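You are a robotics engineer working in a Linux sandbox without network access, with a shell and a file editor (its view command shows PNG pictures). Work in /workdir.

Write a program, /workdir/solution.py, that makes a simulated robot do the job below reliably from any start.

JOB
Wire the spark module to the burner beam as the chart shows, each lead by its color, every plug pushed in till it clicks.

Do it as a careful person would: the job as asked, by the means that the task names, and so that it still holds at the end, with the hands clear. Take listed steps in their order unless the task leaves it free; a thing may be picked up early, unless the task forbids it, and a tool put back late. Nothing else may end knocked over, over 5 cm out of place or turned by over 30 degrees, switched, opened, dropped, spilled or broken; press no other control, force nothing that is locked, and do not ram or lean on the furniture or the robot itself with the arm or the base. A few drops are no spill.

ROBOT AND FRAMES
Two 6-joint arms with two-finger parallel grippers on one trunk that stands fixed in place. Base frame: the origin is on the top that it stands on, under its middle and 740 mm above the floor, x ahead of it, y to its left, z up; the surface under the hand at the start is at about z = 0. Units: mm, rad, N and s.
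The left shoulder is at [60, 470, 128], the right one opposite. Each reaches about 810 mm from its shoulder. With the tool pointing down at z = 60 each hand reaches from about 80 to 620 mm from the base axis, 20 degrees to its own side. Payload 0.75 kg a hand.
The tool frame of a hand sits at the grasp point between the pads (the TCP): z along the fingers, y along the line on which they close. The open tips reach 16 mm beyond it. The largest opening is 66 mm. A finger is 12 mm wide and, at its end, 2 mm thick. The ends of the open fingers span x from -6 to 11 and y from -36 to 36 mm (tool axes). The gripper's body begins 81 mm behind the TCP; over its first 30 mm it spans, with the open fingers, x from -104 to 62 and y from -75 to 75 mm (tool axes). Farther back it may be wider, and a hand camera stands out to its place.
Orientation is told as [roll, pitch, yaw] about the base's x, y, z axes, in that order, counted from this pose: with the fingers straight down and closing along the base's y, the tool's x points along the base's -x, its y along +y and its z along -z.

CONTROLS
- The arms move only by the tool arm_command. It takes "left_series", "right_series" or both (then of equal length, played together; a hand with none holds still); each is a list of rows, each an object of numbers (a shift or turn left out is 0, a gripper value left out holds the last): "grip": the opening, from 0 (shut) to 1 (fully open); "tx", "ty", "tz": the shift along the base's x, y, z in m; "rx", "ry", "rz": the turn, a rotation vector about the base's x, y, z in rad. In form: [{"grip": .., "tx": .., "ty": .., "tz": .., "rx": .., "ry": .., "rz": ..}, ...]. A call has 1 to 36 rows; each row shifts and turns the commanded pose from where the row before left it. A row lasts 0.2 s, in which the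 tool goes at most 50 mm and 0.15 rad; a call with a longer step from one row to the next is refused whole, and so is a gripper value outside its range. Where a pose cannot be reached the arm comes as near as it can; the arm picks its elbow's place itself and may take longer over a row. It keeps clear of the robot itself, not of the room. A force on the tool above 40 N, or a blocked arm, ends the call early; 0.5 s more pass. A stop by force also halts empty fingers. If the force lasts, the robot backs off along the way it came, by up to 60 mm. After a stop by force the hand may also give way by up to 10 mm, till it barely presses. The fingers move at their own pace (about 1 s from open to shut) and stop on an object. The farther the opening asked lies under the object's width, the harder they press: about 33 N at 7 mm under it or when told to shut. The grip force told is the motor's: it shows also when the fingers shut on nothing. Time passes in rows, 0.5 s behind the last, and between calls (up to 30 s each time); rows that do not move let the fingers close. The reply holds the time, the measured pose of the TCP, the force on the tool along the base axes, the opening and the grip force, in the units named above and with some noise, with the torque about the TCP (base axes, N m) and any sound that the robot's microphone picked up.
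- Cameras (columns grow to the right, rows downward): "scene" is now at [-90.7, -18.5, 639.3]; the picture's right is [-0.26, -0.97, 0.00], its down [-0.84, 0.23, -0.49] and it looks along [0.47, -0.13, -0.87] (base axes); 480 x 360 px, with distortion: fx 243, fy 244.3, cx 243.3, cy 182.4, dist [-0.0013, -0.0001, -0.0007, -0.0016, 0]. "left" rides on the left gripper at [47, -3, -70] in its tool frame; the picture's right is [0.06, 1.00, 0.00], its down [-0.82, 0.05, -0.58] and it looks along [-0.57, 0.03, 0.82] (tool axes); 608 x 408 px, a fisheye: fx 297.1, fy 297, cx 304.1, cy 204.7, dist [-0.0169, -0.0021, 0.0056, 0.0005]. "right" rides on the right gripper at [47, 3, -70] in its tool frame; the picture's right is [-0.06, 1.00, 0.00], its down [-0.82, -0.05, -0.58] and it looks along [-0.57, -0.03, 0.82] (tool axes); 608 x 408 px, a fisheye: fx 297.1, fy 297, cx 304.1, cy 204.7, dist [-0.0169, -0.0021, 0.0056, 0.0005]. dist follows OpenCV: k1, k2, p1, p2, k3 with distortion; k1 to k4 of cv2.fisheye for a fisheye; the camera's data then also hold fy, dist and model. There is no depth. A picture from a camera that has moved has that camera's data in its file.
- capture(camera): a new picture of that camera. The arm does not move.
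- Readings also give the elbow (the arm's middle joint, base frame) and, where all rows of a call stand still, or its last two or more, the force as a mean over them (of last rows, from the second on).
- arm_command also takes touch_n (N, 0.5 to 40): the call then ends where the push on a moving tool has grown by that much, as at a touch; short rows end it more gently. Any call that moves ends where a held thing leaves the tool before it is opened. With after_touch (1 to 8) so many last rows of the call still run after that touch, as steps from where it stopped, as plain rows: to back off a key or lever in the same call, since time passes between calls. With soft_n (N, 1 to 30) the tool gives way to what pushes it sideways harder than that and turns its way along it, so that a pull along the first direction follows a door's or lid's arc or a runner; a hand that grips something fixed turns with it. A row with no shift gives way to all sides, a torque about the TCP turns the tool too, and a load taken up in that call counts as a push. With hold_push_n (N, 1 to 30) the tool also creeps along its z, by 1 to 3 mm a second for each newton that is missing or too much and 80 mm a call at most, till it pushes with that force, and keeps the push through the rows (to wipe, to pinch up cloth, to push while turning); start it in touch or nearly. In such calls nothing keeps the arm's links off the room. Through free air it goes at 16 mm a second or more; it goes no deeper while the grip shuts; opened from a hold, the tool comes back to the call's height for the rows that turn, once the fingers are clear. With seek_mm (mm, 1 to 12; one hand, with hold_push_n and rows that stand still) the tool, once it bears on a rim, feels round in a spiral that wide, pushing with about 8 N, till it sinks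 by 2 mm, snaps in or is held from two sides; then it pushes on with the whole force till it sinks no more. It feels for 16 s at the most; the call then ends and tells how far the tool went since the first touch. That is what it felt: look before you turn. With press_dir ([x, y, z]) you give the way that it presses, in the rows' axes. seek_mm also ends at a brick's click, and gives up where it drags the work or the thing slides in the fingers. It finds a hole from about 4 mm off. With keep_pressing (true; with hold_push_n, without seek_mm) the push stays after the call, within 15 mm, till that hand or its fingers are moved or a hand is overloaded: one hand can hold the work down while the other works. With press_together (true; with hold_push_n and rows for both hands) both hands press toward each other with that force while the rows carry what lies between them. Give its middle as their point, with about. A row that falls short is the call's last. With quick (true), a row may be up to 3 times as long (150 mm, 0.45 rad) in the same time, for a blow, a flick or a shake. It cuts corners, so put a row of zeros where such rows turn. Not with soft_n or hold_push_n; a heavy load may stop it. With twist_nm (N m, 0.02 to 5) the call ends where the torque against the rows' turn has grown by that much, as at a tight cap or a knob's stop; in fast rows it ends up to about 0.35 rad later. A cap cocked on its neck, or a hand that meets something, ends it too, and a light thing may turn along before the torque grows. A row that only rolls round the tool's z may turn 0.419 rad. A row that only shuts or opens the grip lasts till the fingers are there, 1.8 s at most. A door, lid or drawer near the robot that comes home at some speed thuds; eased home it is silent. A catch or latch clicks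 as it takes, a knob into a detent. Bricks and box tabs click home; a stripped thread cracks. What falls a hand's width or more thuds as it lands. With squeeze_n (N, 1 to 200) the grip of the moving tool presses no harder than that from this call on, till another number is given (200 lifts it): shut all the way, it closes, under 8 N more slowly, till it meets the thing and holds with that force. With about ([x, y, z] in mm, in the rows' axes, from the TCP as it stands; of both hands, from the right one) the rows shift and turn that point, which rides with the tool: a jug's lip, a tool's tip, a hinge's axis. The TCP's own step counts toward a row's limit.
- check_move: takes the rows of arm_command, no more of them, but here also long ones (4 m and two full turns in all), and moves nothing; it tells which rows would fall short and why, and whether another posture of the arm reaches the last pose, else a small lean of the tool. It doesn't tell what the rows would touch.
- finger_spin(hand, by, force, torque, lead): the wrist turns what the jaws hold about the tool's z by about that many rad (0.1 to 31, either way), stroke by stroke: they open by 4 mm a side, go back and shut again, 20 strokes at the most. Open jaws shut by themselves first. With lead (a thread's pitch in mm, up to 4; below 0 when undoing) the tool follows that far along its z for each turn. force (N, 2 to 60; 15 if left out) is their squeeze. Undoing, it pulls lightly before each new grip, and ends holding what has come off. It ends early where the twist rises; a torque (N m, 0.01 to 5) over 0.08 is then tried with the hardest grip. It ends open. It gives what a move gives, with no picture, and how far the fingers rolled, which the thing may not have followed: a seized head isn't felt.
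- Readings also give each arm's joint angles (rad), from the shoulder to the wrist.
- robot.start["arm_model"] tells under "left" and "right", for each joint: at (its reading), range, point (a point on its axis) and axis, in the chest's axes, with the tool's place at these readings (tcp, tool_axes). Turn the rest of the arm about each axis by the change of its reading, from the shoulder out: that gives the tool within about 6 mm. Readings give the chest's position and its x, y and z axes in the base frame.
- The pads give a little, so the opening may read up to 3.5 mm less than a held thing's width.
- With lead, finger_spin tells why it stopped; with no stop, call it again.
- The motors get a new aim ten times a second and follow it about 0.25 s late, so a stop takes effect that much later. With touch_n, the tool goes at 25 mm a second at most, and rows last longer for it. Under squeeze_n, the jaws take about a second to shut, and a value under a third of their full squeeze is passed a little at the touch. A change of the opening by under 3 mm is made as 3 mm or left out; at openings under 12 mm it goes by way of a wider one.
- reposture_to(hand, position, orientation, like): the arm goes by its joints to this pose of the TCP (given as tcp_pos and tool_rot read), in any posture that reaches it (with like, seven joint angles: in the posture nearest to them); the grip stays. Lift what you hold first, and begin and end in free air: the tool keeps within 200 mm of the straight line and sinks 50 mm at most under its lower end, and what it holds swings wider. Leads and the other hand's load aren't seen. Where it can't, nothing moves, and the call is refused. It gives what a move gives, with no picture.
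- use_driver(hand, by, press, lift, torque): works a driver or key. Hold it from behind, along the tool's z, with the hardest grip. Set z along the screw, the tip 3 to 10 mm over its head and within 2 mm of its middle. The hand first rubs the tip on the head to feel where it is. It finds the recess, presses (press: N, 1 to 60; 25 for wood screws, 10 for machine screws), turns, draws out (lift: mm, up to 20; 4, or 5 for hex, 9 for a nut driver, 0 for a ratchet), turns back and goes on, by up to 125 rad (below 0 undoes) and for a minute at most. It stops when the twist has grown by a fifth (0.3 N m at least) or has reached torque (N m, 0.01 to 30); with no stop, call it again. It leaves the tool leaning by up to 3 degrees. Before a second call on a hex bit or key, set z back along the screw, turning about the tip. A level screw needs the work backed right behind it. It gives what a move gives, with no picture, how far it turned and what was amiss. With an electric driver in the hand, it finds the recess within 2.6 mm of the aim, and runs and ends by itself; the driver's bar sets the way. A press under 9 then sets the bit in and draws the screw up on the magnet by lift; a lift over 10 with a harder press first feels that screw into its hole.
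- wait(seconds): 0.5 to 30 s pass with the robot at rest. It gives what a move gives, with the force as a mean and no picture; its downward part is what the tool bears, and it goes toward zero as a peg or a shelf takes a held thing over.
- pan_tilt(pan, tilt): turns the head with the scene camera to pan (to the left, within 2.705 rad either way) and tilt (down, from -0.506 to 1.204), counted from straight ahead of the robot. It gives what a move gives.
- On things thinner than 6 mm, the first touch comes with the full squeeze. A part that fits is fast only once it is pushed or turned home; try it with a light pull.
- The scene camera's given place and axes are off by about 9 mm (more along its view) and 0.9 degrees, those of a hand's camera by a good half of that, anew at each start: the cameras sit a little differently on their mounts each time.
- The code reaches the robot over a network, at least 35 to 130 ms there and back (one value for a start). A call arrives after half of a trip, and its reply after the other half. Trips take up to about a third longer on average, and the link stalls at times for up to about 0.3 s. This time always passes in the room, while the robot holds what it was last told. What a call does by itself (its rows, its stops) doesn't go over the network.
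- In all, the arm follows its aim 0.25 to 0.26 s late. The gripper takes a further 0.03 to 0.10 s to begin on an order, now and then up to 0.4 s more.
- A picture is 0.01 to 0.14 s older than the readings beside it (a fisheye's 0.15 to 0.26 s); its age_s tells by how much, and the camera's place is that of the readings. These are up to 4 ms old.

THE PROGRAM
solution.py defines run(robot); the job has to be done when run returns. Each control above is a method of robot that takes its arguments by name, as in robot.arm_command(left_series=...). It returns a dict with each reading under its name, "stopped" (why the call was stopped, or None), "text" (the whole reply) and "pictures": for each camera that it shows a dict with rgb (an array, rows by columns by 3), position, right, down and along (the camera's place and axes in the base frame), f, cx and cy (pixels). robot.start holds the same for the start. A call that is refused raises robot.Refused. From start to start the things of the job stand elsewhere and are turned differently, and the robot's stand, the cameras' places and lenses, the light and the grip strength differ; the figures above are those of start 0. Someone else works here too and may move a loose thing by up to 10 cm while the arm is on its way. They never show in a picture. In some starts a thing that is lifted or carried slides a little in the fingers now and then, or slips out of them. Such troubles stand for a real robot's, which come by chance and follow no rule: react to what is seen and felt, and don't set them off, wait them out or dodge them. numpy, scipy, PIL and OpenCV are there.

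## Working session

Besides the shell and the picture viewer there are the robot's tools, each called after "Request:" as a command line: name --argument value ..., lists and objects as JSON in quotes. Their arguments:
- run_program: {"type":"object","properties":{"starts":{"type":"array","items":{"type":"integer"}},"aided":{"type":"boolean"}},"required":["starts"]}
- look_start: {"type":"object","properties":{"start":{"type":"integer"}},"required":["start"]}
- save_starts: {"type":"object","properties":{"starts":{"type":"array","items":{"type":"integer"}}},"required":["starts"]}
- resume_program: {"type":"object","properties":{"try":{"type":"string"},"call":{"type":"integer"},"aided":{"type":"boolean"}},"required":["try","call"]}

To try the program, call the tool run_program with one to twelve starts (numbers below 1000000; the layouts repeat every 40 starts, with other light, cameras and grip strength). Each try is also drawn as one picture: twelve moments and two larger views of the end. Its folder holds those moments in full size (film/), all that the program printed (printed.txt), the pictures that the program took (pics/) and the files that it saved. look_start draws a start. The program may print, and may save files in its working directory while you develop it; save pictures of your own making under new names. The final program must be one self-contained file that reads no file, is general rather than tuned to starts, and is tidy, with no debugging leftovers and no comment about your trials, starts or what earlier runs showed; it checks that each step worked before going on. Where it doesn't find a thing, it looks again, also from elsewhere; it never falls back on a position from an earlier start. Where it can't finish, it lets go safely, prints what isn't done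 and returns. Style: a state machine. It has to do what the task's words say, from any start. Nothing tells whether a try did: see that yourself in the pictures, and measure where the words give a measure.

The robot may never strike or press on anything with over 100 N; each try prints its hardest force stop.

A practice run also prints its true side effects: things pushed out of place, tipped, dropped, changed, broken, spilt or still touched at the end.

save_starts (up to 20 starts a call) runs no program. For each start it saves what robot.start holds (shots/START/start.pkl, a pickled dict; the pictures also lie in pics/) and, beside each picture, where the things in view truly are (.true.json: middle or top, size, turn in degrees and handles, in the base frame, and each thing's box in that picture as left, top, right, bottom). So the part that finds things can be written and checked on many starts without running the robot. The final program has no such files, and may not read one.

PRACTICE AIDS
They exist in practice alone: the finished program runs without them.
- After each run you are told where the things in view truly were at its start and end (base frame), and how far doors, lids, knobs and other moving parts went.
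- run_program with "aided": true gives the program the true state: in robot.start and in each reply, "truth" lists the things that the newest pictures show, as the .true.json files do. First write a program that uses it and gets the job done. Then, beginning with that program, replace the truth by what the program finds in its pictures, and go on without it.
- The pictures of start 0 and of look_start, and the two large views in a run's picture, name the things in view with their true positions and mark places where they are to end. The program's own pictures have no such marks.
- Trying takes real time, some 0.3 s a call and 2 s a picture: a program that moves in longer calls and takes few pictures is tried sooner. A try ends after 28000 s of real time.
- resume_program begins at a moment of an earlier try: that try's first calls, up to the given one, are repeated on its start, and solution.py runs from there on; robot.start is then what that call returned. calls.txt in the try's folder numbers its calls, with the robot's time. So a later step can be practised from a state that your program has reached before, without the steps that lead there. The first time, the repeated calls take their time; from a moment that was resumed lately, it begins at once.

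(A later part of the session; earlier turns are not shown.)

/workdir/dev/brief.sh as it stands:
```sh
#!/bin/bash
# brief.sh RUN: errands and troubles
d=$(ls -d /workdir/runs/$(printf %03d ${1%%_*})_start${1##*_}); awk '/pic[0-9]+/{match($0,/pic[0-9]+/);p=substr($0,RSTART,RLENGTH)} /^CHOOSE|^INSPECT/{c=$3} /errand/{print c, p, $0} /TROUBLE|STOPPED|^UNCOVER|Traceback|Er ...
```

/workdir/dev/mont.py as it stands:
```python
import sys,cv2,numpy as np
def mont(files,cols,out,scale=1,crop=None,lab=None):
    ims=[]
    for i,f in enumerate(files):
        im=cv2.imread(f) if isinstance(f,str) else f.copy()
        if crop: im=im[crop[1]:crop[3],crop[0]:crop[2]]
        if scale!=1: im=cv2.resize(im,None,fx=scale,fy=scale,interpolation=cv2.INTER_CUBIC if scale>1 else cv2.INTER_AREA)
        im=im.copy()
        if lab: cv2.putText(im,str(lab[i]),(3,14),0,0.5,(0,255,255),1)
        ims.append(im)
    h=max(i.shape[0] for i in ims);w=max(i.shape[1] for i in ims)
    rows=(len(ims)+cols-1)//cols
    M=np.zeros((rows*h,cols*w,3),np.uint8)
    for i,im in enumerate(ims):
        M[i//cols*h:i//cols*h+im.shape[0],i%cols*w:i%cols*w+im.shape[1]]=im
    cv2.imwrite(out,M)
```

Request:
run_program --starts '[52,133,214,296,378,460,501,543,585,626,667,695]' --aided true

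```text
start 52: the program ran to its end; ended at 777 s after 415 calls; force stops 0; side effects: none; picture: runs/023_start52/film.png
truly, at the start (base frame, mm): red lead middle [280.0, -41.0, 4.0]; red plug middle [396.0, -18.0, 7.0], turned -96.0 degrees; red plug middle [395.0, -99.0, 7.0], turned -103.0 degrees; yellow lead middle [350.0, -320.0, 3.0]; yellow plug middle [467.0, -280.0, 7.0], turned -90.0 degrees; yellow plug middle [467.0, -360.0, 7.0], turned -90.0 degrees; blue lead middle [320.0, 33.0, 3.0]; blue plug middle [411.0, 117.0, 7.0], turned -66.0 degrees; blue plug middle [443.0, 43.0, 7.0], turned -67.0 degrees; white lead middle [228.0, -148.0, 3.0]; white plug middle [351.0, -142.0, 7.0], turned -106.0 degrees; white plug middle [329.0, -219.0, 7.0], turned -106.0 degrees; green lead middle [317.0, 183.0, 3.0]; green plug middle [415.0, 258.0, 7.0], turned -71.0 degrees; green plug middle [441.0, 182.0, 7.0], turned -71.0 degrees
truly, at the end (base frame, mm): red lead middle [388.0, 98.0, 16.0]; red plug middle [509.0, 195.0, 32.0], turned -90.0 degrees; red plug middle [477.0, -16.0, 32.0], turned -90.0 degrees; yellow lead middle [379.0, 79.0, 17.0]; yellow plug middle [509.0, 115.0, 32.0], turned -90.0 degrees; yellow plug middle [477.0, 18.0, 32.0], turned -90.0 degrees; blue lead middle [382.0, -170.0, 16.0]; blue plug middle [477.0, -84.0, 32.0], turned -90.0 degrees; blue plug middle [509.0, -235.0, 32.0], turned -90.0 degrees; white lead middle [396.0, -183.0, 16.0]; white plug middle [477.0, -50.0, 32.0], turned -90.0 degrees; white plug middle [509.0, -305.0, 32.0], turned -90.0 degrees; green lead middle [380.0, -164.0, 18.0]; green plug middle [477.0, -118.0, 32.0], turned -90.0 degrees; green plug middle [509.0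, -170.0, 32.0], turned -90.0 degrees
All leads are plugged in as the chart shows.
calls 415 pics 136 sim 777.4 real 1561 red:2 PUSH:10 white:2 blue:3 SHIFT:3 yellow:3 green:3

start 133: the program ran to its end; ended at 840 s after 446 calls; force stops 0; side effects: none; picture: runs/023_start133/film.png
truly, at the start (base frame, mm): red lead middle [311.0, 64.0, 3.0]; red plug middle [439.0, 90.0, 7.0], turned -112.0 degrees; red plug middle [408.0, 16.0, 7.0], turned -112.0 degrees; yellow lead middle [185.0, -192.0, 3.0]; yellow plug middle [304.0, -161.0, 7.0], turned -94.0 degrees; yellow plug middle [298.0, -241.0, 7.0], turned -95.0 degrees; blue lead middle [212.0, 141.0, 4.0]; blue plug middle [318.0, 204.0, 7.0], turned -79.0 degrees; blue plug middle [335.0, 124.0, 7.0], turned -79.0 degrees; white lead middle [315.0, -131.0, 3.0]; white plug middle [432.0, -91.0, 7.0], turned -90.0 degrees; white plug middle [432.0, -171.0, 7.0], turned -90.0 degrees; green lead middle [295.0, 161.0, 3.0]; green plug middle [365.0, 262.0, 7.0], turned -52.0 degrees; green plug middle [413.0, 198.0, 7.0], turned -52.0 degrees
truly, at the end (base frame, mm): red lead middle [390.0, 183.0, 15.0]; red plug middle [509.0, 295.0, 32.0], turned -90.0 degrees; red plug middle [477.0, 84.0, 32.0], turned -90.0 degrees; yellow lead middle [380.0, 181.0, 16.0]; yellow plug middle [509.0, 215.0, 32.0], turned -90.0 degrees; yellow plug middle [477.0, 118.0, 32.0], turned -89.0 degrees; blue lead middle [381.0, -69.0, 16.0]; blue plug middle [477.0, 16.0, 32.0], turned -90.0 degrees; blue plug middle [509.0, -135.0, 32.0], turned -90.0 degrees; white lead middle [395.0, -83.0, 20.0]; white plug middle [477.0, 50.0, 32.0], turned -90.0 degrees; white plug middle [509.0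, -205.0, 32.0], turned -90.0 degrees; green lead middle [379.0, -40.0, 16.0]; green plug middle [477.0, -18.0, 32.0], turned -90.0 degrees; green plug middle [509.0, -70.0, 32.0], turned -90.0 degrees
UNCOVER: there is no hold on the white cable
UNCOVER: there is no hold on the white cable
All leads are plugged in as the chart shows.
calls 446 pics 144 sim 840.5 real 1773 red:2 PUSH:10 white:5 blue:3 SHIFT:3 green:3 yellow:4 LAY_DOWN:1 UNCOVER:2 RECOVER:2

start 214: the program ran to its end; ended at 850 s after 457 calls; force stops 2, the hardest at 45 N; side effects: none; picture: runs/023_start214/film.png
truly, at the start (base frame, mm): red lead middle [281.0, -16.0, 3.0]; red plug middle [374.0, 66.0, 7.0], turned -68.0 degrees; red plug middle [405.0, -8.0, 7.0], turned -68.0 degrees; yellow lead middle [292.0, -288.0, 3.0]; yellow plug middle [389.0, -211.0, 7.0], turned -71.0 degrees; yellow plug middle [416.0, -287.0, 7.0], turned -71.0 degrees; blue lead middle [297.0, 152.0, 3.0]; blue plug middle [415.0, 189.0, 7.0], turned -91.0 degrees; blue plug middle [413.0, 109.0, 7.0], turned -91.0 degrees; white lead middle [325.0, -150.0, 3.0]; white plug middle [415.0, -66.0, 7.0], turned -66.0 degrees; white plug middle [448.0, -139.0, 7.0], turned -66.0 degrees; green lead middle [212.0, 310.0, 3.0]; green plug middle [319.0, 370.0, 7.0], turned -79.0 degrees; green plug middle [334.0, 292.0, 7.0], turned -79.0 degrees
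truly, at the end (base frame, mm): red lead middle [388.0, 197.0, 15.0]; red plug middle [509.0, 295.0, 32.0], turned -90.0 degrees; red plug middle [477.0, 84.0, 32.0], turned -90.0 degrees; yellow lead middle [379.0, 180.0, 16.0]; yellow plug middle [509.0, 215.0, 32.0], turned -90.0 degrees; yellow plug middle [477.0, 118.0, 32.0], turned -90.0 degrees; blue lead middle [382.0, -69.0, 15.0]; blue plug middle [477.0, 16.0, 32.0], turned -90.0 degrees; blue plug middle [509.0, -135.0, 32.0], turned -90.0 degrees; white lead middle [396.0, -82.0, 15.0]; white plug middle [477.0, 50.0, 32.0], turned -90.0 degrees; white plug middle [509.0, -205.0, 32.0], turned -90.0 degrees; green lead middle [380.0, -61.0, 17.0]; green plug middle [477.0, -18.0, 32.0], turned -90.0 degrees; green plug middle [509.0, -70.0, 32.0], turned -90.0 degrees
SHIFT: the left arm was stopped: stopped in row 1 (left hand): the force on the tool passed its limit at 40 N (the readings are from after the stop); the commanded pose is now the measured one
SHIFT: the left arm was stopped: stopped in row 2 (left hand): the force on the tool passed its limit at 45 N (the readings are from after the stop); the commanded pose is now the measured one
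All leads are plugged in as the chart shows.
calls 457 pics 150 sim 850.2 real 1744 red:2 PUSH:10 white:2 blue:3 SHIFT:3 RECOVER:2 yellow:3 green:6 LAY_DOWN:3

start 296: the program ran to its end; ended at 926 s after 486 calls; force stops 0; side effects: none; picture: runs/023_start296/film.png
truly, at the start (base frame, mm): red lead middle [267.0, -64.0, 3.0]; red plug middle [378.0, -12.0, 7.0], turned -84.0 degrees; red plug middle [387.0, -92.0, 7.0], turned -84.0 degrees; yellow lead middle [257.0, -373.0, 3.0]; yellow plug middle [364.0, -307.0, 7.0], turned -70.0 degrees; yellow plug middle [376.0, -381.0, 7.0], turned -79.0 degrees; blue lead middle [288.0, 89.0, 3.0]; blue plug middle [406.0, 126.0, 7.0], turned -92.0 degrees; blue plug middle [404.0, 45.0, 7.0], turned -92.0 degrees; white lead middle [260.0, -257.0, 3.0]; white plug middle [340.0, -163.0, 7.0], turned -59.0 degrees; white plug middle [381.0, -231.0, 7.0], turned -62.0 degrees; green lead middle [209.0, 257.0, 3.0]; green plug middle [332.0, 257.0, 7.0], turned -109.0 degrees; green plug middle [306.0, 181.0, 7.0], turned -109.0 degrees
truly, at the end (base frame, mm): red lead middle [389.0, 97.0, 13.0]; red plug middle [509.0, 195.0, 32.0], turned -90.0 degrees; red plug middle [477.0, -16.0, 32.0], turned -90.0 degrees; yellow lead middle [408.0, 45.0, 26.0]; yellow plug middle [477.0, 18.0, 32.0], turned -90.0 degrees; yellow plug middle [509.0, 115.0, 32.0], turned -90.0 degrees; blue lead middle [382.0, -169.0, 15.0]; blue plug middle [477.0, -84.0, 32.0], turned -90.0 degrees; blue plug middle [509.0, -235.0, 32.0], turned -90.0 degrees; white lead middle [396.0, -183.0, 15.0]; white plug middle [477.0, -50.0, 32.0], turned -90.0 degrees; white plug middle [509.0, -305.0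, 32.0], turned -90.0 degrees; green lead middle [380.0, -163.0, 17.0]; green plug middle [477.0, -118.0, 32.0], turned -90.0 degrees; green plug middle [509.0, -170.0, 32.0], turned -90.0 degrees
All leads are plugged in as the chart shows.
calls 486 pics 157 sim 926.4 real 1768 red:2 PUSH:10 white:2 blue:3 SHIFT:3 yellow:6 UNCOVER:1 LAY_DOWN:3 green:4

start 378: the program ran to its end; ended at 852 s after 431 calls; force stops 1, the hardest at 43 N; side effects: none; picture: runs/023_start378/film.png
truly, at the start (base frame, mm): red lead middle [269.0, -7.0, 4.0]; red plug middle [393.0, 0.0, 7.0], turned -104.0 degrees; red plug middle [369.0, -78.0, 7.0], turned -103.0 degrees; yellow lead middle [292.0, -285.0, 4.0]; yellow plug middle [417.0, -296.0, 6.0], turned -110.0 degrees; yellow plug middle [381.0, -367.0, 6.0], turned -118.0 degrees; blue lead middle [310.0, 51.0, 3.0]; blue plug middle [396.0, 142.0, 7.0], turned -60.0 degrees; blue plug middle [431.0, 69.0, 7.0], turned -63.0 degrees; white lead middle [266.0, -243.0, 4.0]; white plug middle [345.0, -149.0, 7.0], turned -57.0 degrees; white plug middle [387.0, -215.0, 7.0], turned -61.0 degrees; green lead middle [341.0, 171.0, 3.0]; green plug middle [430.0, 257.0, 7.0], turned -65.0 degrees; green plug middle [464.0, 184.0, 7.0], turned -65.0 degrees
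truly, at the end (base frame, mm): red lead middle [388.0, 97.0, 15.0]; red plug middle [509.0, 195.0, 32.0], turned -90.0 degrees; red plug middle [477.0, -16.0, 32.0], turned -90.0 degrees; yellow lead middle [380.0, 81.0, 16.0]; yellow plug middle [509.0, 115.0, 32.0], turned -90.0 degrees; yellow plug middle [477.0, 18.0, 32.0], turned -89.0 degrees; blue lead middle [382.0, -168.0, 15.0]; blue plug middle [477.0, -84.0, 32.0], turned -90.0 degrees; blue plug middle [509.0, -235.0, 32.0], turned -90.0 degrees; white lead middle [395.0, -182.0, 21.0]; white plug middle [477.0, -50.0, 32.0], turned -90.0 degrees; white plug middle [509.0, -305.0, 32.0], turned -90.0 degrees; green lead middle [384.0, -174.0, 17.0]; green plug middle [477.0, -118.0, 32.0], turned -90.0 degrees; green plug middle [509.0, -170.0, 32.0], turned -90.0 degrees
SHIFT: the right arm was stopped: stopped in row 1 (right hand): the force on the tool passed its limit at 43 N (the readings are from after the stop); the commanded pose is now the measured one
All leads are plugged in as the chart shows.
calls 431 pics 142 sim 851.7 real 1813 red:2 PUSH:10 white:4 blue:3 SHIFT:4 RECOVER:1 green:3 yellow:4

start 460: the program ran to its end; ended at 850 s after 445 calls; force stops 0; side effects: none; picture: runs/023_start460/film.png
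truly, at the start (base frame, mm): red lead middle [316.0, -66.0, 3.0]; red plug middle [434.0, -29.0, 7.0], turned -91.0 degrees; red plug middle [432.0, -109.0, 7.0], turned -92.0 degrees; yellow lead middle [284.0, -254.0, 3.0]; yellow plug middle [406.0, -268.0, 7.0], turned -115.0 degrees; yellow plug middle [372.0, -340.0, 7.0], turned -115.0 degrees; blue lead middle [192.0, -57.0, 4.0]; blue plug middle [288.0, 28.0, 7.0], turned -64.0 degrees; blue plug middle [309.0, -49.0, 7.0], turned -66.0 degrees; white lead middle [211.0, -137.0, 4.0]; white plug middle [331.0, -126.0, 6.0], turned -102.0 degrees; white plug middle [319.0, -202.0, 7.0], turned -103.0 degrees; green lead middle [333.0, 272.0, 3.0]; green plug middle [456.0, 281.0, 7.0], turned -105.0 degrees; green plug middle [436.0, 203.0, 7.0], turned -105.0 degrees
truly, at the end (base frame, mm): red lead middle [388.0, 96.0, 15.0]; red plug middle [509.0, 195.0, 32.0], turned -90.0 degrees; red plug middle [477.0, -16.0, 32.0], turned -90.0 degrees; yellow lead middle [380.0, 81.0, 16.0]; yellow plug middle [509.0, 115.0, 32.0], turned -90.0 degrees; yellow plug middle [477.0, 18.0, 32.0], turned -90.0 degrees; blue lead middle [382.0, -168.0, 15.0]; blue plug middle [477.0, -84.0, 32.0], turned -90.0 degrees; blue plug middle [509.0, -235.0, 32.0], turned -90.0 degrees; white lead middle [396.0, -182.0, 16.0]; white plug middle [477.0, -50.0, 32.0], turned -90.0 degrees; white plug middle [509.0, -305.0, 32.0], turned -90.0 degrees; green lead middle [380.0, -164.0, 18.0]; green plug middle [477.0, -118.0, 32.0], turned -90.0 degrees; green plug middle [509.0, -170.0, 32.0], turned -90.0 degrees
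UNCOVER: the fingers have not closed on the white cable alone
All leads are plugged in as the chart shows.
calls 445 pics 145 sim 850.5 real 1807 red:4 white:3 PUSH:10 UNCOVER:1 RECOVER:1 blue:3 SHIFT:4 yellow:3 green:3

start 501: the program ran to its end; ended at 978 s after 504 calls; force stops 0; side effects: none; picture: runs/023_start501/film.png
truly, at the start (base frame, mm): red lead middle [311.0, -163.0, 3.0]; red plug middle [420.0, -112.0, 7.0], turned -86.0 degrees; red plug middle [435.0, -191.0, 7.0], turned -86.0 degrees; yellow lead middle [279.0, -273.0, 4.0]; yellow plug middle [402.0, -281.0, 7.0], turned -110.0 degrees; yellow plug middle [371.0, -353.0, 7.0], turned -115.0 degrees; blue lead middle [220.0, 97.0, 3.0]; blue plug middle [344.0, 101.0, 7.0], turned -107.0 degrees; blue plug middle [320.0, 24.0, 7.0], turned -107.0 degrees; white lead middle [258.0, -199.0, 5.0]; white plug middle [379.0, -156.0, 6.0], turned -83.0 degrees; white plug middle [370.0, -225.0, 7.0], turned -81.0 degrees; green lead middle [367.0, 293.0, 3.0]; green plug middle [488.0, 316.0, 7.0], turned -98.0 degrees; green plug middle [477.0, 236.0, 7.0], turned -98.0 degrees
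truly, at the end (base frame, mm): red lead middle [388.0, 94.0, 16.0]; red plug middle [509.0, 195.0, 32.0], turned -90.0 degrees; red plug middle [477.0, -16.0, 32.0], turned -90.0 degrees; yellow lead middle [379.0, 78.0, 19.0]; yellow plug middle [477.0, 18.0, 32.0], turned 90.0 degrees; yellow plug middle [509.0, 115.0, 32.0], turned 90.0 degrees; blue lead middle [381.0, -167.0, 16.0]; blue plug middle [477.0, -84.0, 32.0], turned -90.0 degrees; blue plug middle [509.0, -235.0, 32.0], turned -90.0 degrees; white lead middle [434.0, -147.0, 48.0]; white plug middle [476.0, -50.0, 32.0], turned -90.0 degrees; white plug middle [509.0, -305.0, 32.0], turned -91.0 degrees; green lead middle [386.0, -128.0, 24.0]; green plug middle [476.0, -118.0, 32.0], turned -91.0 degrees; green plug middle [509.0, -170.0, 32.0], turned -90.0 degrees
SURVEY: there is no hold on the red cable
LAY_DOWN: the right arm was stopped: stopped in row 3 (right hand): the held thing left the tool; the commanded pose is now the measured one
All leads are plugged in as the chart shows.
calls 504 pics 165 sim 977.8 real 2016 white:6 red:6 blue:2 PUSH:10 yellow:4 green:3 SHIFT:4 UNCOVER:1 LAY_DOWN:2 RECOVER:2

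start 543: the program ran to its end; ended at 1156 s after 630 calls; force stops 0; side effects: none; picture: runs/023_start543/film.png
truly, at the start (base frame, mm): red lead middle [317.0, -33.0, 3.0]; red plug middle [435.0, 2.0, 7.0], turned -92.0 degrees; red plug middle [432.0, -78.0, 7.0], turned -92.0 degrees; yellow lead middle [325.0, -235.0, 3.0]; yellow plug middle [441.0, -192.0, 7.0], turned -89.0 degrees; yellow plug middle [442.0, -272.0, 7.0], turned -89.0 degrees; blue lead middle [313.0, 89.0, 4.0]; blue plug middle [431.0, 126.0, 7.0], turned -90.0 degrees; blue plug middle [429.0, 46.0, 6.0], turned -92.0 degrees; white lead middle [261.0, -183.0, 4.0]; white plug middle [382.0, -158.0, 7.0], turned -98.0 degrees; white plug middle [373.0, -238.0, 6.0], turned -97.0 degrees; green lead middle [316.0, 177.0, 4.0]; green plug middle [410.0, 261.0, 7.0], turned -63.0 degrees; green plug middle [437.0, 185.0, 6.0], turned -68.0 degrees
truly, at the end (base frame, mm): red lead middle [388.0, 96.0, 16.0]; red plug middle [509.0, 195.0, 32.0], turned -90.0 degrees; red plug middle [477.0, -16.0, 32.0], turned -90.0 degrees; yellow lead middle [379.0, 77.0, 16.0]; yellow plug middle [509.0, 115.0, 32.0], turned -90.0 degrees; yellow plug middle [477.0, 18.0, 32.0], turned -90.0 degrees; blue lead middle [382.0, -168.0, 15.0]; blue plug middle [509.0, -235.0, 32.0], turned -90.0 degrees; white lead middle [396.0, -182.0, 15.0]; white plug middle [509.0, -305.0, 32.0], turned -90.0 degrees; green lead middle [380.0, -160.0, 17.0]
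UNCOVER: the fingers have not closed on the green cable alone
UNCOVER: the left arm cannot reach there
All leads are plugged in as the chart shows.
calls 630 pics 204 sim 1156.0 real 2152 red:2 PUSH:10 white:2 blue:4 yellow:3 SHIFT:4 green:13 UNCOVER:7 RECOVER:2 LAY_DOWN:1

start 585: the program ran to its end; ended at 835 s after 442 calls; force stops 0; side effects: none; picture: runs/023_start585/film.png
truly, at the start (base frame, mm): red lead middle [283.0, -29.0, 3.0]; red plug middle [406.0, -21.0, 7.0], turned -100.0 degrees; red plug middle [385.0, -97.0, 7.0], turned -107.0 degrees; yellow lead middle [352.0, -380.0, 3.0]; yellow plug middle [472.0, -349.0, 7.0], turned -94.0 degrees; yellow plug middle [466.0, -429.0, 7.0], turned -94.0 degrees; blue lead middle [270.0, 71.0, 3.0]; blue plug middle [396.0, 121.0, 7.0], turned -82.0 degrees; blue plug middle [377.0, 42.0, 7.0], turned -83.0 degrees; white lead middle [266.0, -207.0, 3.0]; white plug middle [375.0, -148.0, 7.0], turned -81.0 degrees; white plug middle [388.0, -227.0, 7.0], turned -81.0 degrees; green lead middle [199.0, 176.0, 3.0]; green plug middle [322.0, 171.0, 7.0], turned -111.0 degrees; green plug middle [292.0, 91.0, 7.0], turned -114.0 degrees
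truly, at the end (base frame, mm): red lead middle [388.0, 96.0, 15.0]; red plug middle [509.0, 195.0, 32.0], turned -90.0 degrees; red plug middle [477.0, -16.0, 32.0], turned -90.0 degrees; yellow lead middle [379.0, 80.0, 16.0]; yellow plug middle [509.0, 115.0, 32.0], turned -90.0 degrees; yellow plug middle [477.0, 18.0, 32.0], turned -90.0 degrees; blue lead middle [381.0, -170.0, 18.0]; blue plug middle [477.0, -84.0, 32.0], turned -90.0 degrees; blue plug middle [509.0, -235.0, 32.0], turned -90.0 degrees; white lead middle [396.0, -183.0, 16.0]; white plug middle [477.0, -50.0, 32.0], turned -90.0 degrees; white plug middle [509.0, -305.0, 32.0], turned -90.0 degrees; green lead middle [380.0, -160.0, 15.0]; green plug middle [477.0, -118.0, 32.0], turned -90.0 degrees; green plug middle [509.0, -170.0, 32.0], turned -90.0 degrees
SHIFT: the fingers have not closed on the green cable alone
All leads are plugged in as the chart shows.
calls 442 pics 143 sim 835.1 real 1717 red:2 PUSH:10 white:2 blue:4 green:5 SHIFT:3 RECOVER:1 UNCOVER:1 LAY_DOWN:1 yellow:3

start 626: the program ran to its end; ended at 813 s after 433 calls; force stops 0; side effects: none; picture: runs/023_start626/film.png
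truly, at the start (base frame, mm): red lead middle [313.0, -66.0, 5.0]; red plug middle [437.0, -69.0, 7.0], turned -115.0 degrees; red plug middle [403.0, -141.0, 7.0], turned -115.0 degrees; yellow lead middle [291.0, -309.0, 3.0]; yellow plug middle [397.0, -246.0, 7.0], turned -78.0 degrees; yellow plug middle [413.0, -324.0, 7.0], turned -78.0 degrees; blue lead middle [291.0, 74.0, 3.0]; blue plug middle [415.0, 71.0, 7.0], turned -110.0 degrees; blue plug middle [387.0, -4.0, 7.0], turned -110.0 degrees; white lead middle [219.0, -165.0, 3.0]; white plug middle [330.0, -112.0, 7.0], turned -84.0 degrees; white plug middle [339.0, -192.0, 7.0], turned -84.0 degrees; green lead middle [349.0, 237.0, 3.0]; green plug middle [473.0, 231.0, 7.0], turned -111.0 degrees; green plug middle [444.0, 157.0, 7.0], turned -111.0 degrees
truly, at the end (base frame, mm): red lead middle [389.0, 41.0, 16.0]; red plug middle [509.0, 145.0, 32.0], turned -90.0 degrees; red plug middle [477.0, -66.0, 32.0], turned -90.0 degrees; yellow lead middle [381.0, 39.0, 17.0]; yellow plug middle [509.0, 65.0, 32.0], turned -90.0 degrees; yellow plug middle [477.0, -32.0, 32.0], turned -90.0 degrees; blue lead middle [382.0, -218.0, 15.0]; blue plug middle [477.0, -134.0, 32.0], turned -90.0 degrees; blue plug middle [509.0, -285.0, 32.0], turned -90.0 degrees; white lead middle [396.0, -233.0, 16.0]; white plug middle [477.0, -100.0, 32.0], turned -90.0 degrees; white plug middle [508.0, -355.0, 32.0], turned -90.0 degrees; green lead middle [380.0, -213.0, 17.0]; green plug middle [477.0, -168.0, 32.0], turned -90.0 degrees; green plug middle [509.0, -220.0, 32.0], turned -90.0 degrees
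All leads are plugged in as the chart shows.
calls 433 pics 145 sim 812.5 real 1719 red:2 PUSH:10 white:2 blue:3 SHIFT:3 yellow:4 LAY_DOWN:1 green:3

start 667: the program ran to its end; ended at 2074 s after 1127 calls; force stops 7, the hardest at 49 N; side effects: none; picture: runs/023_start667/film.png
truly, at the start (base frame, mm): red lead middle [312.0, -6.0, 4.0]; red plug middle [433.0, -32.0, 6.0], turned -121.0 degrees; red plug middle [391.0, -100.0, 6.0], turned -121.0 degrees; yellow lead middle [346.0, -323.0, 3.0]; yellow plug middle [470.0, -329.0, 7.0], turned -112.0 degrees; yellow plug middle [440.0, -403.0, 7.0], turned -112.0 degrees; blue lead middle [277.0, 53.0, 3.0]; blue plug middle [391.0, 103.0, 7.0], turned -86.0 degrees; blue plug middle [396.0, 24.0, 7.0], turned -88.0 degrees; white lead middle [353.0, -138.0, 3.0]; white plug middle [473.0, -167.0, 7.0], turned -122.0 degrees; white plug middle [431.0, -234.0, 7.0], turned -122.0 degrees; green lead middle [323.0, 247.0, 3.0]; green plug middle [444.0, 273.0, 7.0], turned -97.0 degrees; green plug middle [434.0, 193.0, 7.0], turned -97.0 degrees
truly, at the end (base frame, mm): red lead middle [389.0, 93.0, 25.0]; red plug middle [508.0, 195.0, 32.0], turned -90.0 degrees; red plug middle [477.0, -16.0, 32.0], turned -90.0 degrees; yellow lead middle [391.0, 88.0, 20.0]; yellow plug middle [509.0, 115.0, 32.0], turned -90.0 degrees; yellow plug middle [477.0, 18.0, 32.0], turned -89.0 degrees; blue lead middle [356.0, -149.0, 11.0]; blue plug middle [323.0, 35.0, 7.0], turned 10.0 degrees; blue plug middle [509.0, -235.0, 32.0], turned -90.0 degrees; white lead middle [396.0, -182.0, 16.0]; white plug middle [477.0, -50.0, 32.0], turned -90.0 degrees; white plug middle [509.0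, -305.0, 32.0], turned -90.0 degrees; green lead middle [379.0, -156.0, 16.0]; green plug middle [477.0, -118.0, 32.0], turned -90.0 degrees; green plug middle [509.0, -170.0, 32.0], turned -90.0 degrees
SHIFT: the fingers have not closed on the blue cable alone
SHIFT: the fingers have not closed on the blue cable alone
SHIFT: the left arm was stopped: stopped in row 19 (left hand): the force on the tool passed its limit at 41 N (the readings are from after the stop); the commanded pose is now the measured one
SHIFT: the fingers have not closed on the blue cable alone
UNCOVER: the fingers have not closed on the blue cable alone
SHIFT: the fingers have not closed on the blue cable alone
UNCOVER: the fingers have not closed on the blue cable alone
UNCOVER: the fingers have not closed on the blue cable alone
UNCOVER: the fingers have not closed on the blue cable alone
UNCOVER: the fingers have not closed on the blue cable alone
UNCOVER: the fingers have not closed on the blue cable alone
UNCOVER: the fingers have not closed on the blue cable alone
LAY_DOWN: the left arm was stopped: stopped in row 10 (left hand): the force on the tool passed its limit at 40 N (the readings are from after the stop); the commanded pose is now the measured one
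RECOVER: the left arm was stopped: stopped in row 3 (left hand): the force on the tool passed its limit at 47 N (the readings are from after the stop); the commanded pose is now the measured one
RECOVER: the left arm was stopped: stopped in row 3 (left hand): the force on the tool passed its limit at 49 N (the readings are from after the stop); the commanded pose is now the measured one
UNCOVER: the fingers have not closed on the blue cable alone
CHECK: the yellow plug is not home in beam socket 2
CHECK: the yellow plug is not home in module socket A
SHIFT: the fingers have not closed on the yellow cable alone
SHIFT: the fingers have not closed on the yellow cable alone
SURVEY: there is no way to shift the yellow lead
SHIFT: the fingers have not closed on the yellow cable alone
ALIGN: the right arm was stopped: stopped in row 3 (right hand): the force on the tool passed its limit at 40 N (the readings are from after the stop); the commanded pose is now the measured one
Not done: blue to module socket D.
calls 1127 pics 351 sim 2073.8 real 3123 red:4 white:3 UNCOVER:16 PUSH:13 blue:24 green:4 SHIFT:11 LAY_DOWN:4 yellow:11 RECOVER:23 2:1 A:1 B:2 RESEAT:2

start 695: the program ran to its end; ended at 819 s after 420 calls; force stops 0; side effects: none; picture: runs/023_start695/film.png
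truly, at the start (base frame, mm): red lead middle [320.0, -142.0, 3.0]; red plug middle [424.0, -76.0, 7.0], turned -77.0 degrees; red plug middle [443.0, -154.0, 7.0], turned -77.0 degrees; yellow lead middle [359.0, -426.0, 3.0]; yellow plug middle [474.0, -380.0, 7.0], turned -87.0 degrees; yellow plug middle [478.0, -460.0, 7.0], turned -87.0 degrees; blue lead middle [316.0, 33.0, 3.0]; blue plug middle [422.0, 96.0, 7.0], turned -78.0 degrees; blue plug middle [438.0, 17.0, 7.0], turned -78.0 degrees; white lead middle [302.0, -241.0, 3.0]; white plug middle [423.0, -216.0, 7.0], turned -97.0 degrees; white plug middle [413.0, -295.0, 7.0], turned -97.0 degrees; green lead middle [215.0, 113.0, 3.0]; green plug middle [338.0, 127.0, 7.0], turned -102.0 degrees; green plug middle [321.0, 49.0, 7.0], turned -103.0 degrees
truly, at the end (base frame, mm): red lead middle [388.0, 47.0, 16.0]; red plug middle [509.0, 145.0, 32.0], turned -90.0 degrees; red plug middle [477.0, -66.0, 32.0], turned -90.0 degrees; yellow lead middle [380.0, 31.0, 17.0]; yellow plug middle [509.0, 65.0, 32.0], turned -90.0 degrees; yellow plug middle [477.0, -32.0, 32.0], turned -90.0 degrees; blue lead middle [381.0, -219.0, 18.0]; blue plug middle [477.0, -134.0, 32.0], turned -90.0 degrees; blue plug middle [509.0, -285.0, 32.0], turned -90.0 degrees; white lead middle [396.0, -232.0, 16.0]; white plug middle [477.0, -100.0, 32.0], turned -90.0 degrees; white plug middle [509.0, -355.0, 32.0], turned -90.0 degrees; green lead middle [380.0, -211.0, 15.0]; green plug middle [477.0, -168.0, 32.0], turned -90.0 degrees; green plug middle [509.0, -220.0, 32.0], turned -90.0 degrees
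All leads are plugged in as the chart shows.
calls 420 pics 135 sim 819.2 real 1756 red:3 SHIFT:4 PUSH:10 white:2 blue:4 green:3 yellow:3
```

```bash
cd /workdir; dev/brief.sh 23_667 | grep -v 'HEARD a snap' | cut -c1-135 | head -90
```

```text
#43 pic21 errand right 0.6 False [ -15.4 -115.6 6.7] y-30.3 r-0.0 -> ('module', 'C') [-12.8 0. 32. ] y0.0 roll 0.00
 pic22 UNCOVER white #49 sim 100 real 313
#64 pic27 errand right 0.5 False [-42.7 -75.3 6.7] y-27.8 -> ('module', 'C') [-12.8 0. 32. ] y0.0 roll 0.00
 pic33 HEARD snap
#91 pic35 errand right 0.5 False [ -58.5 -183.5 7.1] y-30.9 r-0.0 -> ('beam', '4') [ 19.2 -255. 32. ] y0.0 roll -0.25
 pic41 HEARD snap
#121 pic47 errand haul green left 0.2 False 35 [-240.2 319.4 2. ] y48.7 -> [-230. 250.9 6.5] y0.0
#140 pic52 errand left 0.5 False [-235.3 200.6 5.7] y-1.9 r-0.0 -> None [-250. 10.6 6.5] y-34.4 roll 0.00
#157 pic57 errand right 0.5 False [-247.2 11.2 5.1] y-38.2 -> ('beam', 'GND') [ 19.2 -120. 32. ] y0.0 roll 0.00
 pic63 HEARD snap
#185 pic65 errand right 0.5 False [-213.6 174.1 6.2] y108.4 -> ('module', 'GND') [-12.8 -68. 32. ] y0.0 roll 0.00
 pic74 HEARD snap
#219 pic78 errand haul yellow right 0.2 False 35 [-208.2 -233.3 2. ] y31.5 -> [-250. -149.3 6.5] y0.0
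#238 pic83 errand right 0.5 False [-249.2 -103. 4.9] y12.1 -> None [-250. -49.3 6.5] y-34.4 roll 0.00
#255 pic88 errand left 0.5 False [-246.8 -48.6 5.7] y-17.2 r-0.0 -> ('beam', '2') [ 19.2 165. 32. ] y0.0 roll 0.00
 pic94 HEARD snap
#284 pic96 errand left 0.7 False [-233.5 -115.3 1.9] y-115.9 -> ('module', 'A') [-12.8 68. 32. ] y0.0 roll 0.00
 pic102 HEARD snap
#311 pic106 errand haul red left 0.55 True 37 [-243.1 85. 2. ] y48.7 -> [-210. 71. 6.5] y-22.9
#331 pic110 errand left 0.5 False [-198.5 105.3 5.4] y-22.3 -> ('beam', '1') [ 19.2 245. 32. ] y0.0 roll 0.00
 pic117 HEARD snap
#362 pic119 errand left 0.5 False [-234. 66.1 5.1] y-80.5 -> ('module', 'B') [-12.8 34. 32. ] y0.0 roll -0.25
 pic125 HEARD snap
#390 pic132 errand haul blue left 0.55 False 37 [-163.7 129.7 2. ] y-90.9 -> [-110. 51.2 6.5] y22.9
 pic134 TROUBLE the fingers have not closed on the blue cable alone
#414 pic137 errand haul blue left 0.55 False 41 [-157.9 150.9 2. ] y-106.5 -> [-110. 51.4 6.5] y22.9
 pic139 TROUBLE the fingers have not closed on the blue cable alone
#431 pic142 errand haul blue left 0.55 False 41 [-156.2 152.1 2. ] y-114.2 -> [-130. 10.7 6.5] y22.9
 pic144 STOPPED stopped in row 19 (left hand): the force on the tool passed its limit at 41 N (the readings are f
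 pic144 TROUBLE the left arm was stopped: stopped in row 19 (left hand): the force on the tool passed its limit at 4
#451 pic150 errand haul blue left 0.55 False 33 [-179.4 116.1 2. ] y-58.9 -> [-110. 71.3 6.5] y22.9
 pic152 TROUBLE the fingers have not closed on the blue cable alone
 pic154 UNCOVER blue #481 sim 982 real 1927
 pic157 TROUBLE the fingers have not closed on the blue cable alone
 pic159 UNCOVER blue #501 sim 1016 real 1971
 pic162 HEARD pop
#517 pic165 errand haul blue left 0.2 False 29 [-158.9 208.1 2. ] y7.3 -> [-250. 251. 6.5] y0.0
 pic167 TROUBLE the fingers have not closed on the blue cable alone
 pic169 UNCOVER blue #538 sim 1081 real 2048
#553 pic179 errand left 0.5 False [-85.7 60.2 5.3] y-39.1 -> None [-130. 10.8 6.5] y-34.4 roll 0.00
 pic180 UNCOVER blue #571 sim 1136 real 2110
 pic183 TROUBLE the fingers have not closed on the blue cable alone
#585 pic187 errand left 0.5 False [ 4.3 170.7 2.1] y-12.2 r-0.0 -> None [-90. 130.7 6.5] y34.4 roll 0.00
 pic188 UNCOVER blue #595 sim 1175 real 2153
 pic191 TROUBLE the fingers have not closed on the blue cable alone
 pic195 UNCOVER blue #617 sim 1204 real 2187
 pic198 TROUBLE the fingers have not closed on the blue cable alone
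 pic201 UNCOVER blue #638 sim 1230 real 2215
 pic203 TROUBLE the fingers have not closed on the blue cable alone
 pic207 UNCOVER blue #659 sim 1259 real 2241
#674 pic213 errand left 0.5 False [-88.3 53. 6. ] y-45.9 r-0.0 -> None [-130. 10.2 6.5] y-34.4 roll 0.00
 pic214 UNCOVER blue #682 sim 1299 real 2284
 pic217 TROUBLE the fingers have not closed on the blue cable alone
 pic221 UNCOVER blue #704 sim 1331 real 2314
 pic224 TROUBLE the fingers have not closed on the blue cable alone
 pic228 UNCOVER blue #726 sim 1362 real 2347
#741 pic235 errand left 0.5 False [-112.9 82.6 6.6] y-35.0 r-0.0 -> None [-150. 50.1 6.5] y0.0 roll 0.00
 pic236 UNCOVER blue #751 sim 1402 real 2400
#766 pic242 errand left 0.5 False [-50.5 186.9 7.1] y-20.1 -> None [-230. 230. 6.5] y74.5 roll 0.00
 pic245 STOPPED stopped in row 10 (left hand): the force on the tool passed its limit at 40 N (the readings are f
 pic245 TROUBLE the left arm was stopped: stopped in row 10 (left hand): the force on the tool passed its limit at 4
 pic245 STOPPED stopped in row 3 (left hand): the force on the tool passed its limit at 47 N (the readings are fr
 pic245 TROUBLE the left arm was stopped: stopped in row 3 (left hand): the force on the tool passed its limit at 47
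 pic245 HEARD pop
 pic245 STOPPED stopped in row 3 (left hand): the force on the tool passed its limit at 49 N (the readings are fr
 pic245 TROUBLE the left arm was stopped: stopped in row 3 (left hand): the force on the tool passed its limit at 49
 pic247 UNCOVER blue #793 sim 1469 real 2491
#808 pic253 errand left 0.5 False [-133. 148.2 6.4] y-21.3 -> None [-190. 70.1 6.5] y0.0 roll 0.00
#825 pic258 errand right 0.5 False [-189.2 71.4 5.8] y-17.5 -> ('beam', '3') [ 19.2 -185. 32. ] y0.0 roll 0.00
 pic264 HEARD snap
#853 pic268 errand right 0.5 False [-171. 154.6 6.2] y97.8 r-0.0 -> ('module', 'D') [-12.8 -34. 32. ] y0.0 roll 0.00
 pic269 UNCOVER blue #863 sim 1582 real 2619
 pic271 TROUBLE the fingers have not closed on the blue cable alone
#877 pic272 errand right 0.5 False [-180.4 150.9 7.9] y104.3 -> ('module', 'D') [-12.8 -34. 32. ] y0.0 roll 0.00
 pic273 UNCOVER blue #882 sim 1618 real 2652
 pic278 TROUBLE the yellow plug is not home in beam socket 2
 pic279 TROUBLE the yellow plug is not home in module socket A
 pic283 STOPPED stopped in row 4 (right hand): the force on the tool passed its limit at 40 N (the readings are f
#937 pic292 errand haul yellow left 0.55 False 31 [-185. 39.9 2. ] y-89.4 -> [-230. 110.1 6.5] y-22.9
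 pic293 TROUBLE the fingers have not closed on the yellow cable alone
#953 pic296 errand haul yellow left 0.55 False 27 [-179.6 19.5 2. ] y-79.4 -> [-230. 170. 6.5] y0.0
 pic297 TROUBLE the fingers have not closed on the yellow cable alone
 pic300 TROUBLE there is no way to shift the yellow lead
#976 pic303 errand haul yellow left 0.55 False 35 [-177.1 60.3 2. ] y-115.4 -> [-230. 170. 6.5] y0.0
 pic304 TROUBLE the fingers have not closed on the yellow cable alone
#991 pic306 errand left 0.5 False [-36.9 160.9 6.1] y29.8 r-0.0 -> ('beam', '2') [ 19.2 165. 32. ] y0.0 roll 0.00
 pic312 HEARD snap
#1019 pic314 errand right 0.5 False [-54.2 33.8 6.6] y25.8 r-0.0 -> ('module', 'A') [-12.8 68. 32. ] y0.0 roll 0.25
 pic319 STOPPED stopped in row 3 (right hand): the force on the tool passed its limit at 40 N (the readings are f
 pic319 TROUBLE the right arm was stopped: stopped in row 3 (right hand): the force on the tool passed its limit at 
```

```bash
cd /workdir/dev && python3 see.py 23_667 20,21,104,106,128,129,130,131,132 3 1.0; sed -n '/pic104 /,/pic134 /p' ../runs/023_start667/trace.txt | grep -E '^[A-Z]+ |across|found' | grep -vE 'REACH|GRASP|ALIGN|PUSH|RELEASE' | sed 's/  */ /g; s/ T\[.*//' | cut -c1-140; grep -E 'across|^SURVEY' ../runs/023_start667/trace.txt | head -24 | sed 's/  */ /g; s/ sim.*//' | tr '\n' ';'
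```

```text
 found red ['1.17 [-55. 21.1 3.1] y-24.2 r-9.9', '1.10 [-101.7 -54.9 4.1] y-34.0 r-1.0']
SURVEY red #314 sim 594 real 1295
 found red ['1.20 [-55. 19.5 5.1] y-25.8 r-8.1', '1.05 [-103.2 -55.1 7.7] y-32.0 r-7.6']
 found red ['1.20 [-55. 19.5 5.1] y-25.8 r-8.1', '1.05 [-103.2 -55.1 7.7] y-32.0 r-7.6']
 across red {'blue'} steps 40
 across red set() steps 33
SHIFT red #318 sim 602 real 1371
CHOOSE red #331 sim 652 real 1422
LOCATE red #331 sim 652 real 1422
 found red ['1.20 [-222.8 35.8 3.9] y-17.3 r-7.3', '1.20 [-198.5 105.3 5.4] y-22.3 r-6.6']
SURVEY red #333 sim 656 real 1434
 found red ['1.20 [-222.7 36.3 4.8] y-17.2 r-5.0', '1.17 [-198.8 105.8 6.5] y-23.2 r-1.0']
 found red ['1.20 [-222.7 36.3 4.8] y-17.2 r-5.0', '1.17 [-198.8 105.8 6.5] y-23.2 r-1.0']
 across red set() steps 50
 across red set() steps 50
PLAN red #335 sim 660 real 1446
 found red ['1.05 [-222.7 36.1 5.5] y-18.7 r-2.0', '1.00 [-198.3 105.4 6.2] y-24.4 r-2.0']
CHECK red #360 sim 698 real 1508
CHOOSE red #362 sim 700 real 1512
LOCATE red #362 sim 700 real 1512
 found red ['1.20 [-234. 66.1 5.1] y-80.5 r-7.7']
PLAN red #364 sim 704 real 1519
 found red ['1.00 [-234.2 66.2 7.1] y-82.8 r-2.4']
CHECK red #387 sim 742 real 1586
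CHOOSE red #390 sim 748 real 1595
LOCATE blue #390 sim 748 real 1595
 found blue ['1.18 [-11.8 131.2 5.3] y-44.5 r-8.2']
 found blue ['1.15 [-13.9 129.8 8.4] y-44.8 r-6.0', '0.62 [-38.5 -20.4 2.8] y121.5 r7.7']
 found blue ['1.12 [-12.5 130.2 6.7] y-48.7 r-5.7']
 found blue ['1.15 [-12.9 130.3 7.3] y-50.4 r-6.0', '0.89 [-37.3 -28.9 6.3] y-69.0 r-4.6']
SURVEY blue #399 sim 765 real 1617
 found blue ['1.15 [-12.6 130. 7.1] y-50.2 r-5.7', '0.87 [-36.8 -28.5 6.7] y-68.0 r-3.6']
 found blue ['1.15 [-12.6 130. 7.1] y-50.2 r-5.7', '0.87 [-36.8 -28.5 6.7] y-68.0 r-3.6']
 across blue {'yellow'} steps 22
 across blue {'red'} steps 44
SHIFT blue #403 sim 772 real 1692
SURVEY red #41; across red set() steps 50; across red {'blue'} steps 50;SURVEY white #45; across white set() steps 50; across white set() steps 50;SURVEY white #66; across white set() steps 34; across white set() steps 33;SURVEY blue #119; across blue {'red'} steps 34; across blue set() steps 33;SURVEY green #124; across green set() steps 32; across green set() steps 36;SURVEY green #142; across green set() steps 32; across green set() steps 34;SURVEY green #159; across green set() steps 50; across green set() steps 50;SURVEY yellow #221; across yellow set() steps 36; across yellow set() steps 31;
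```

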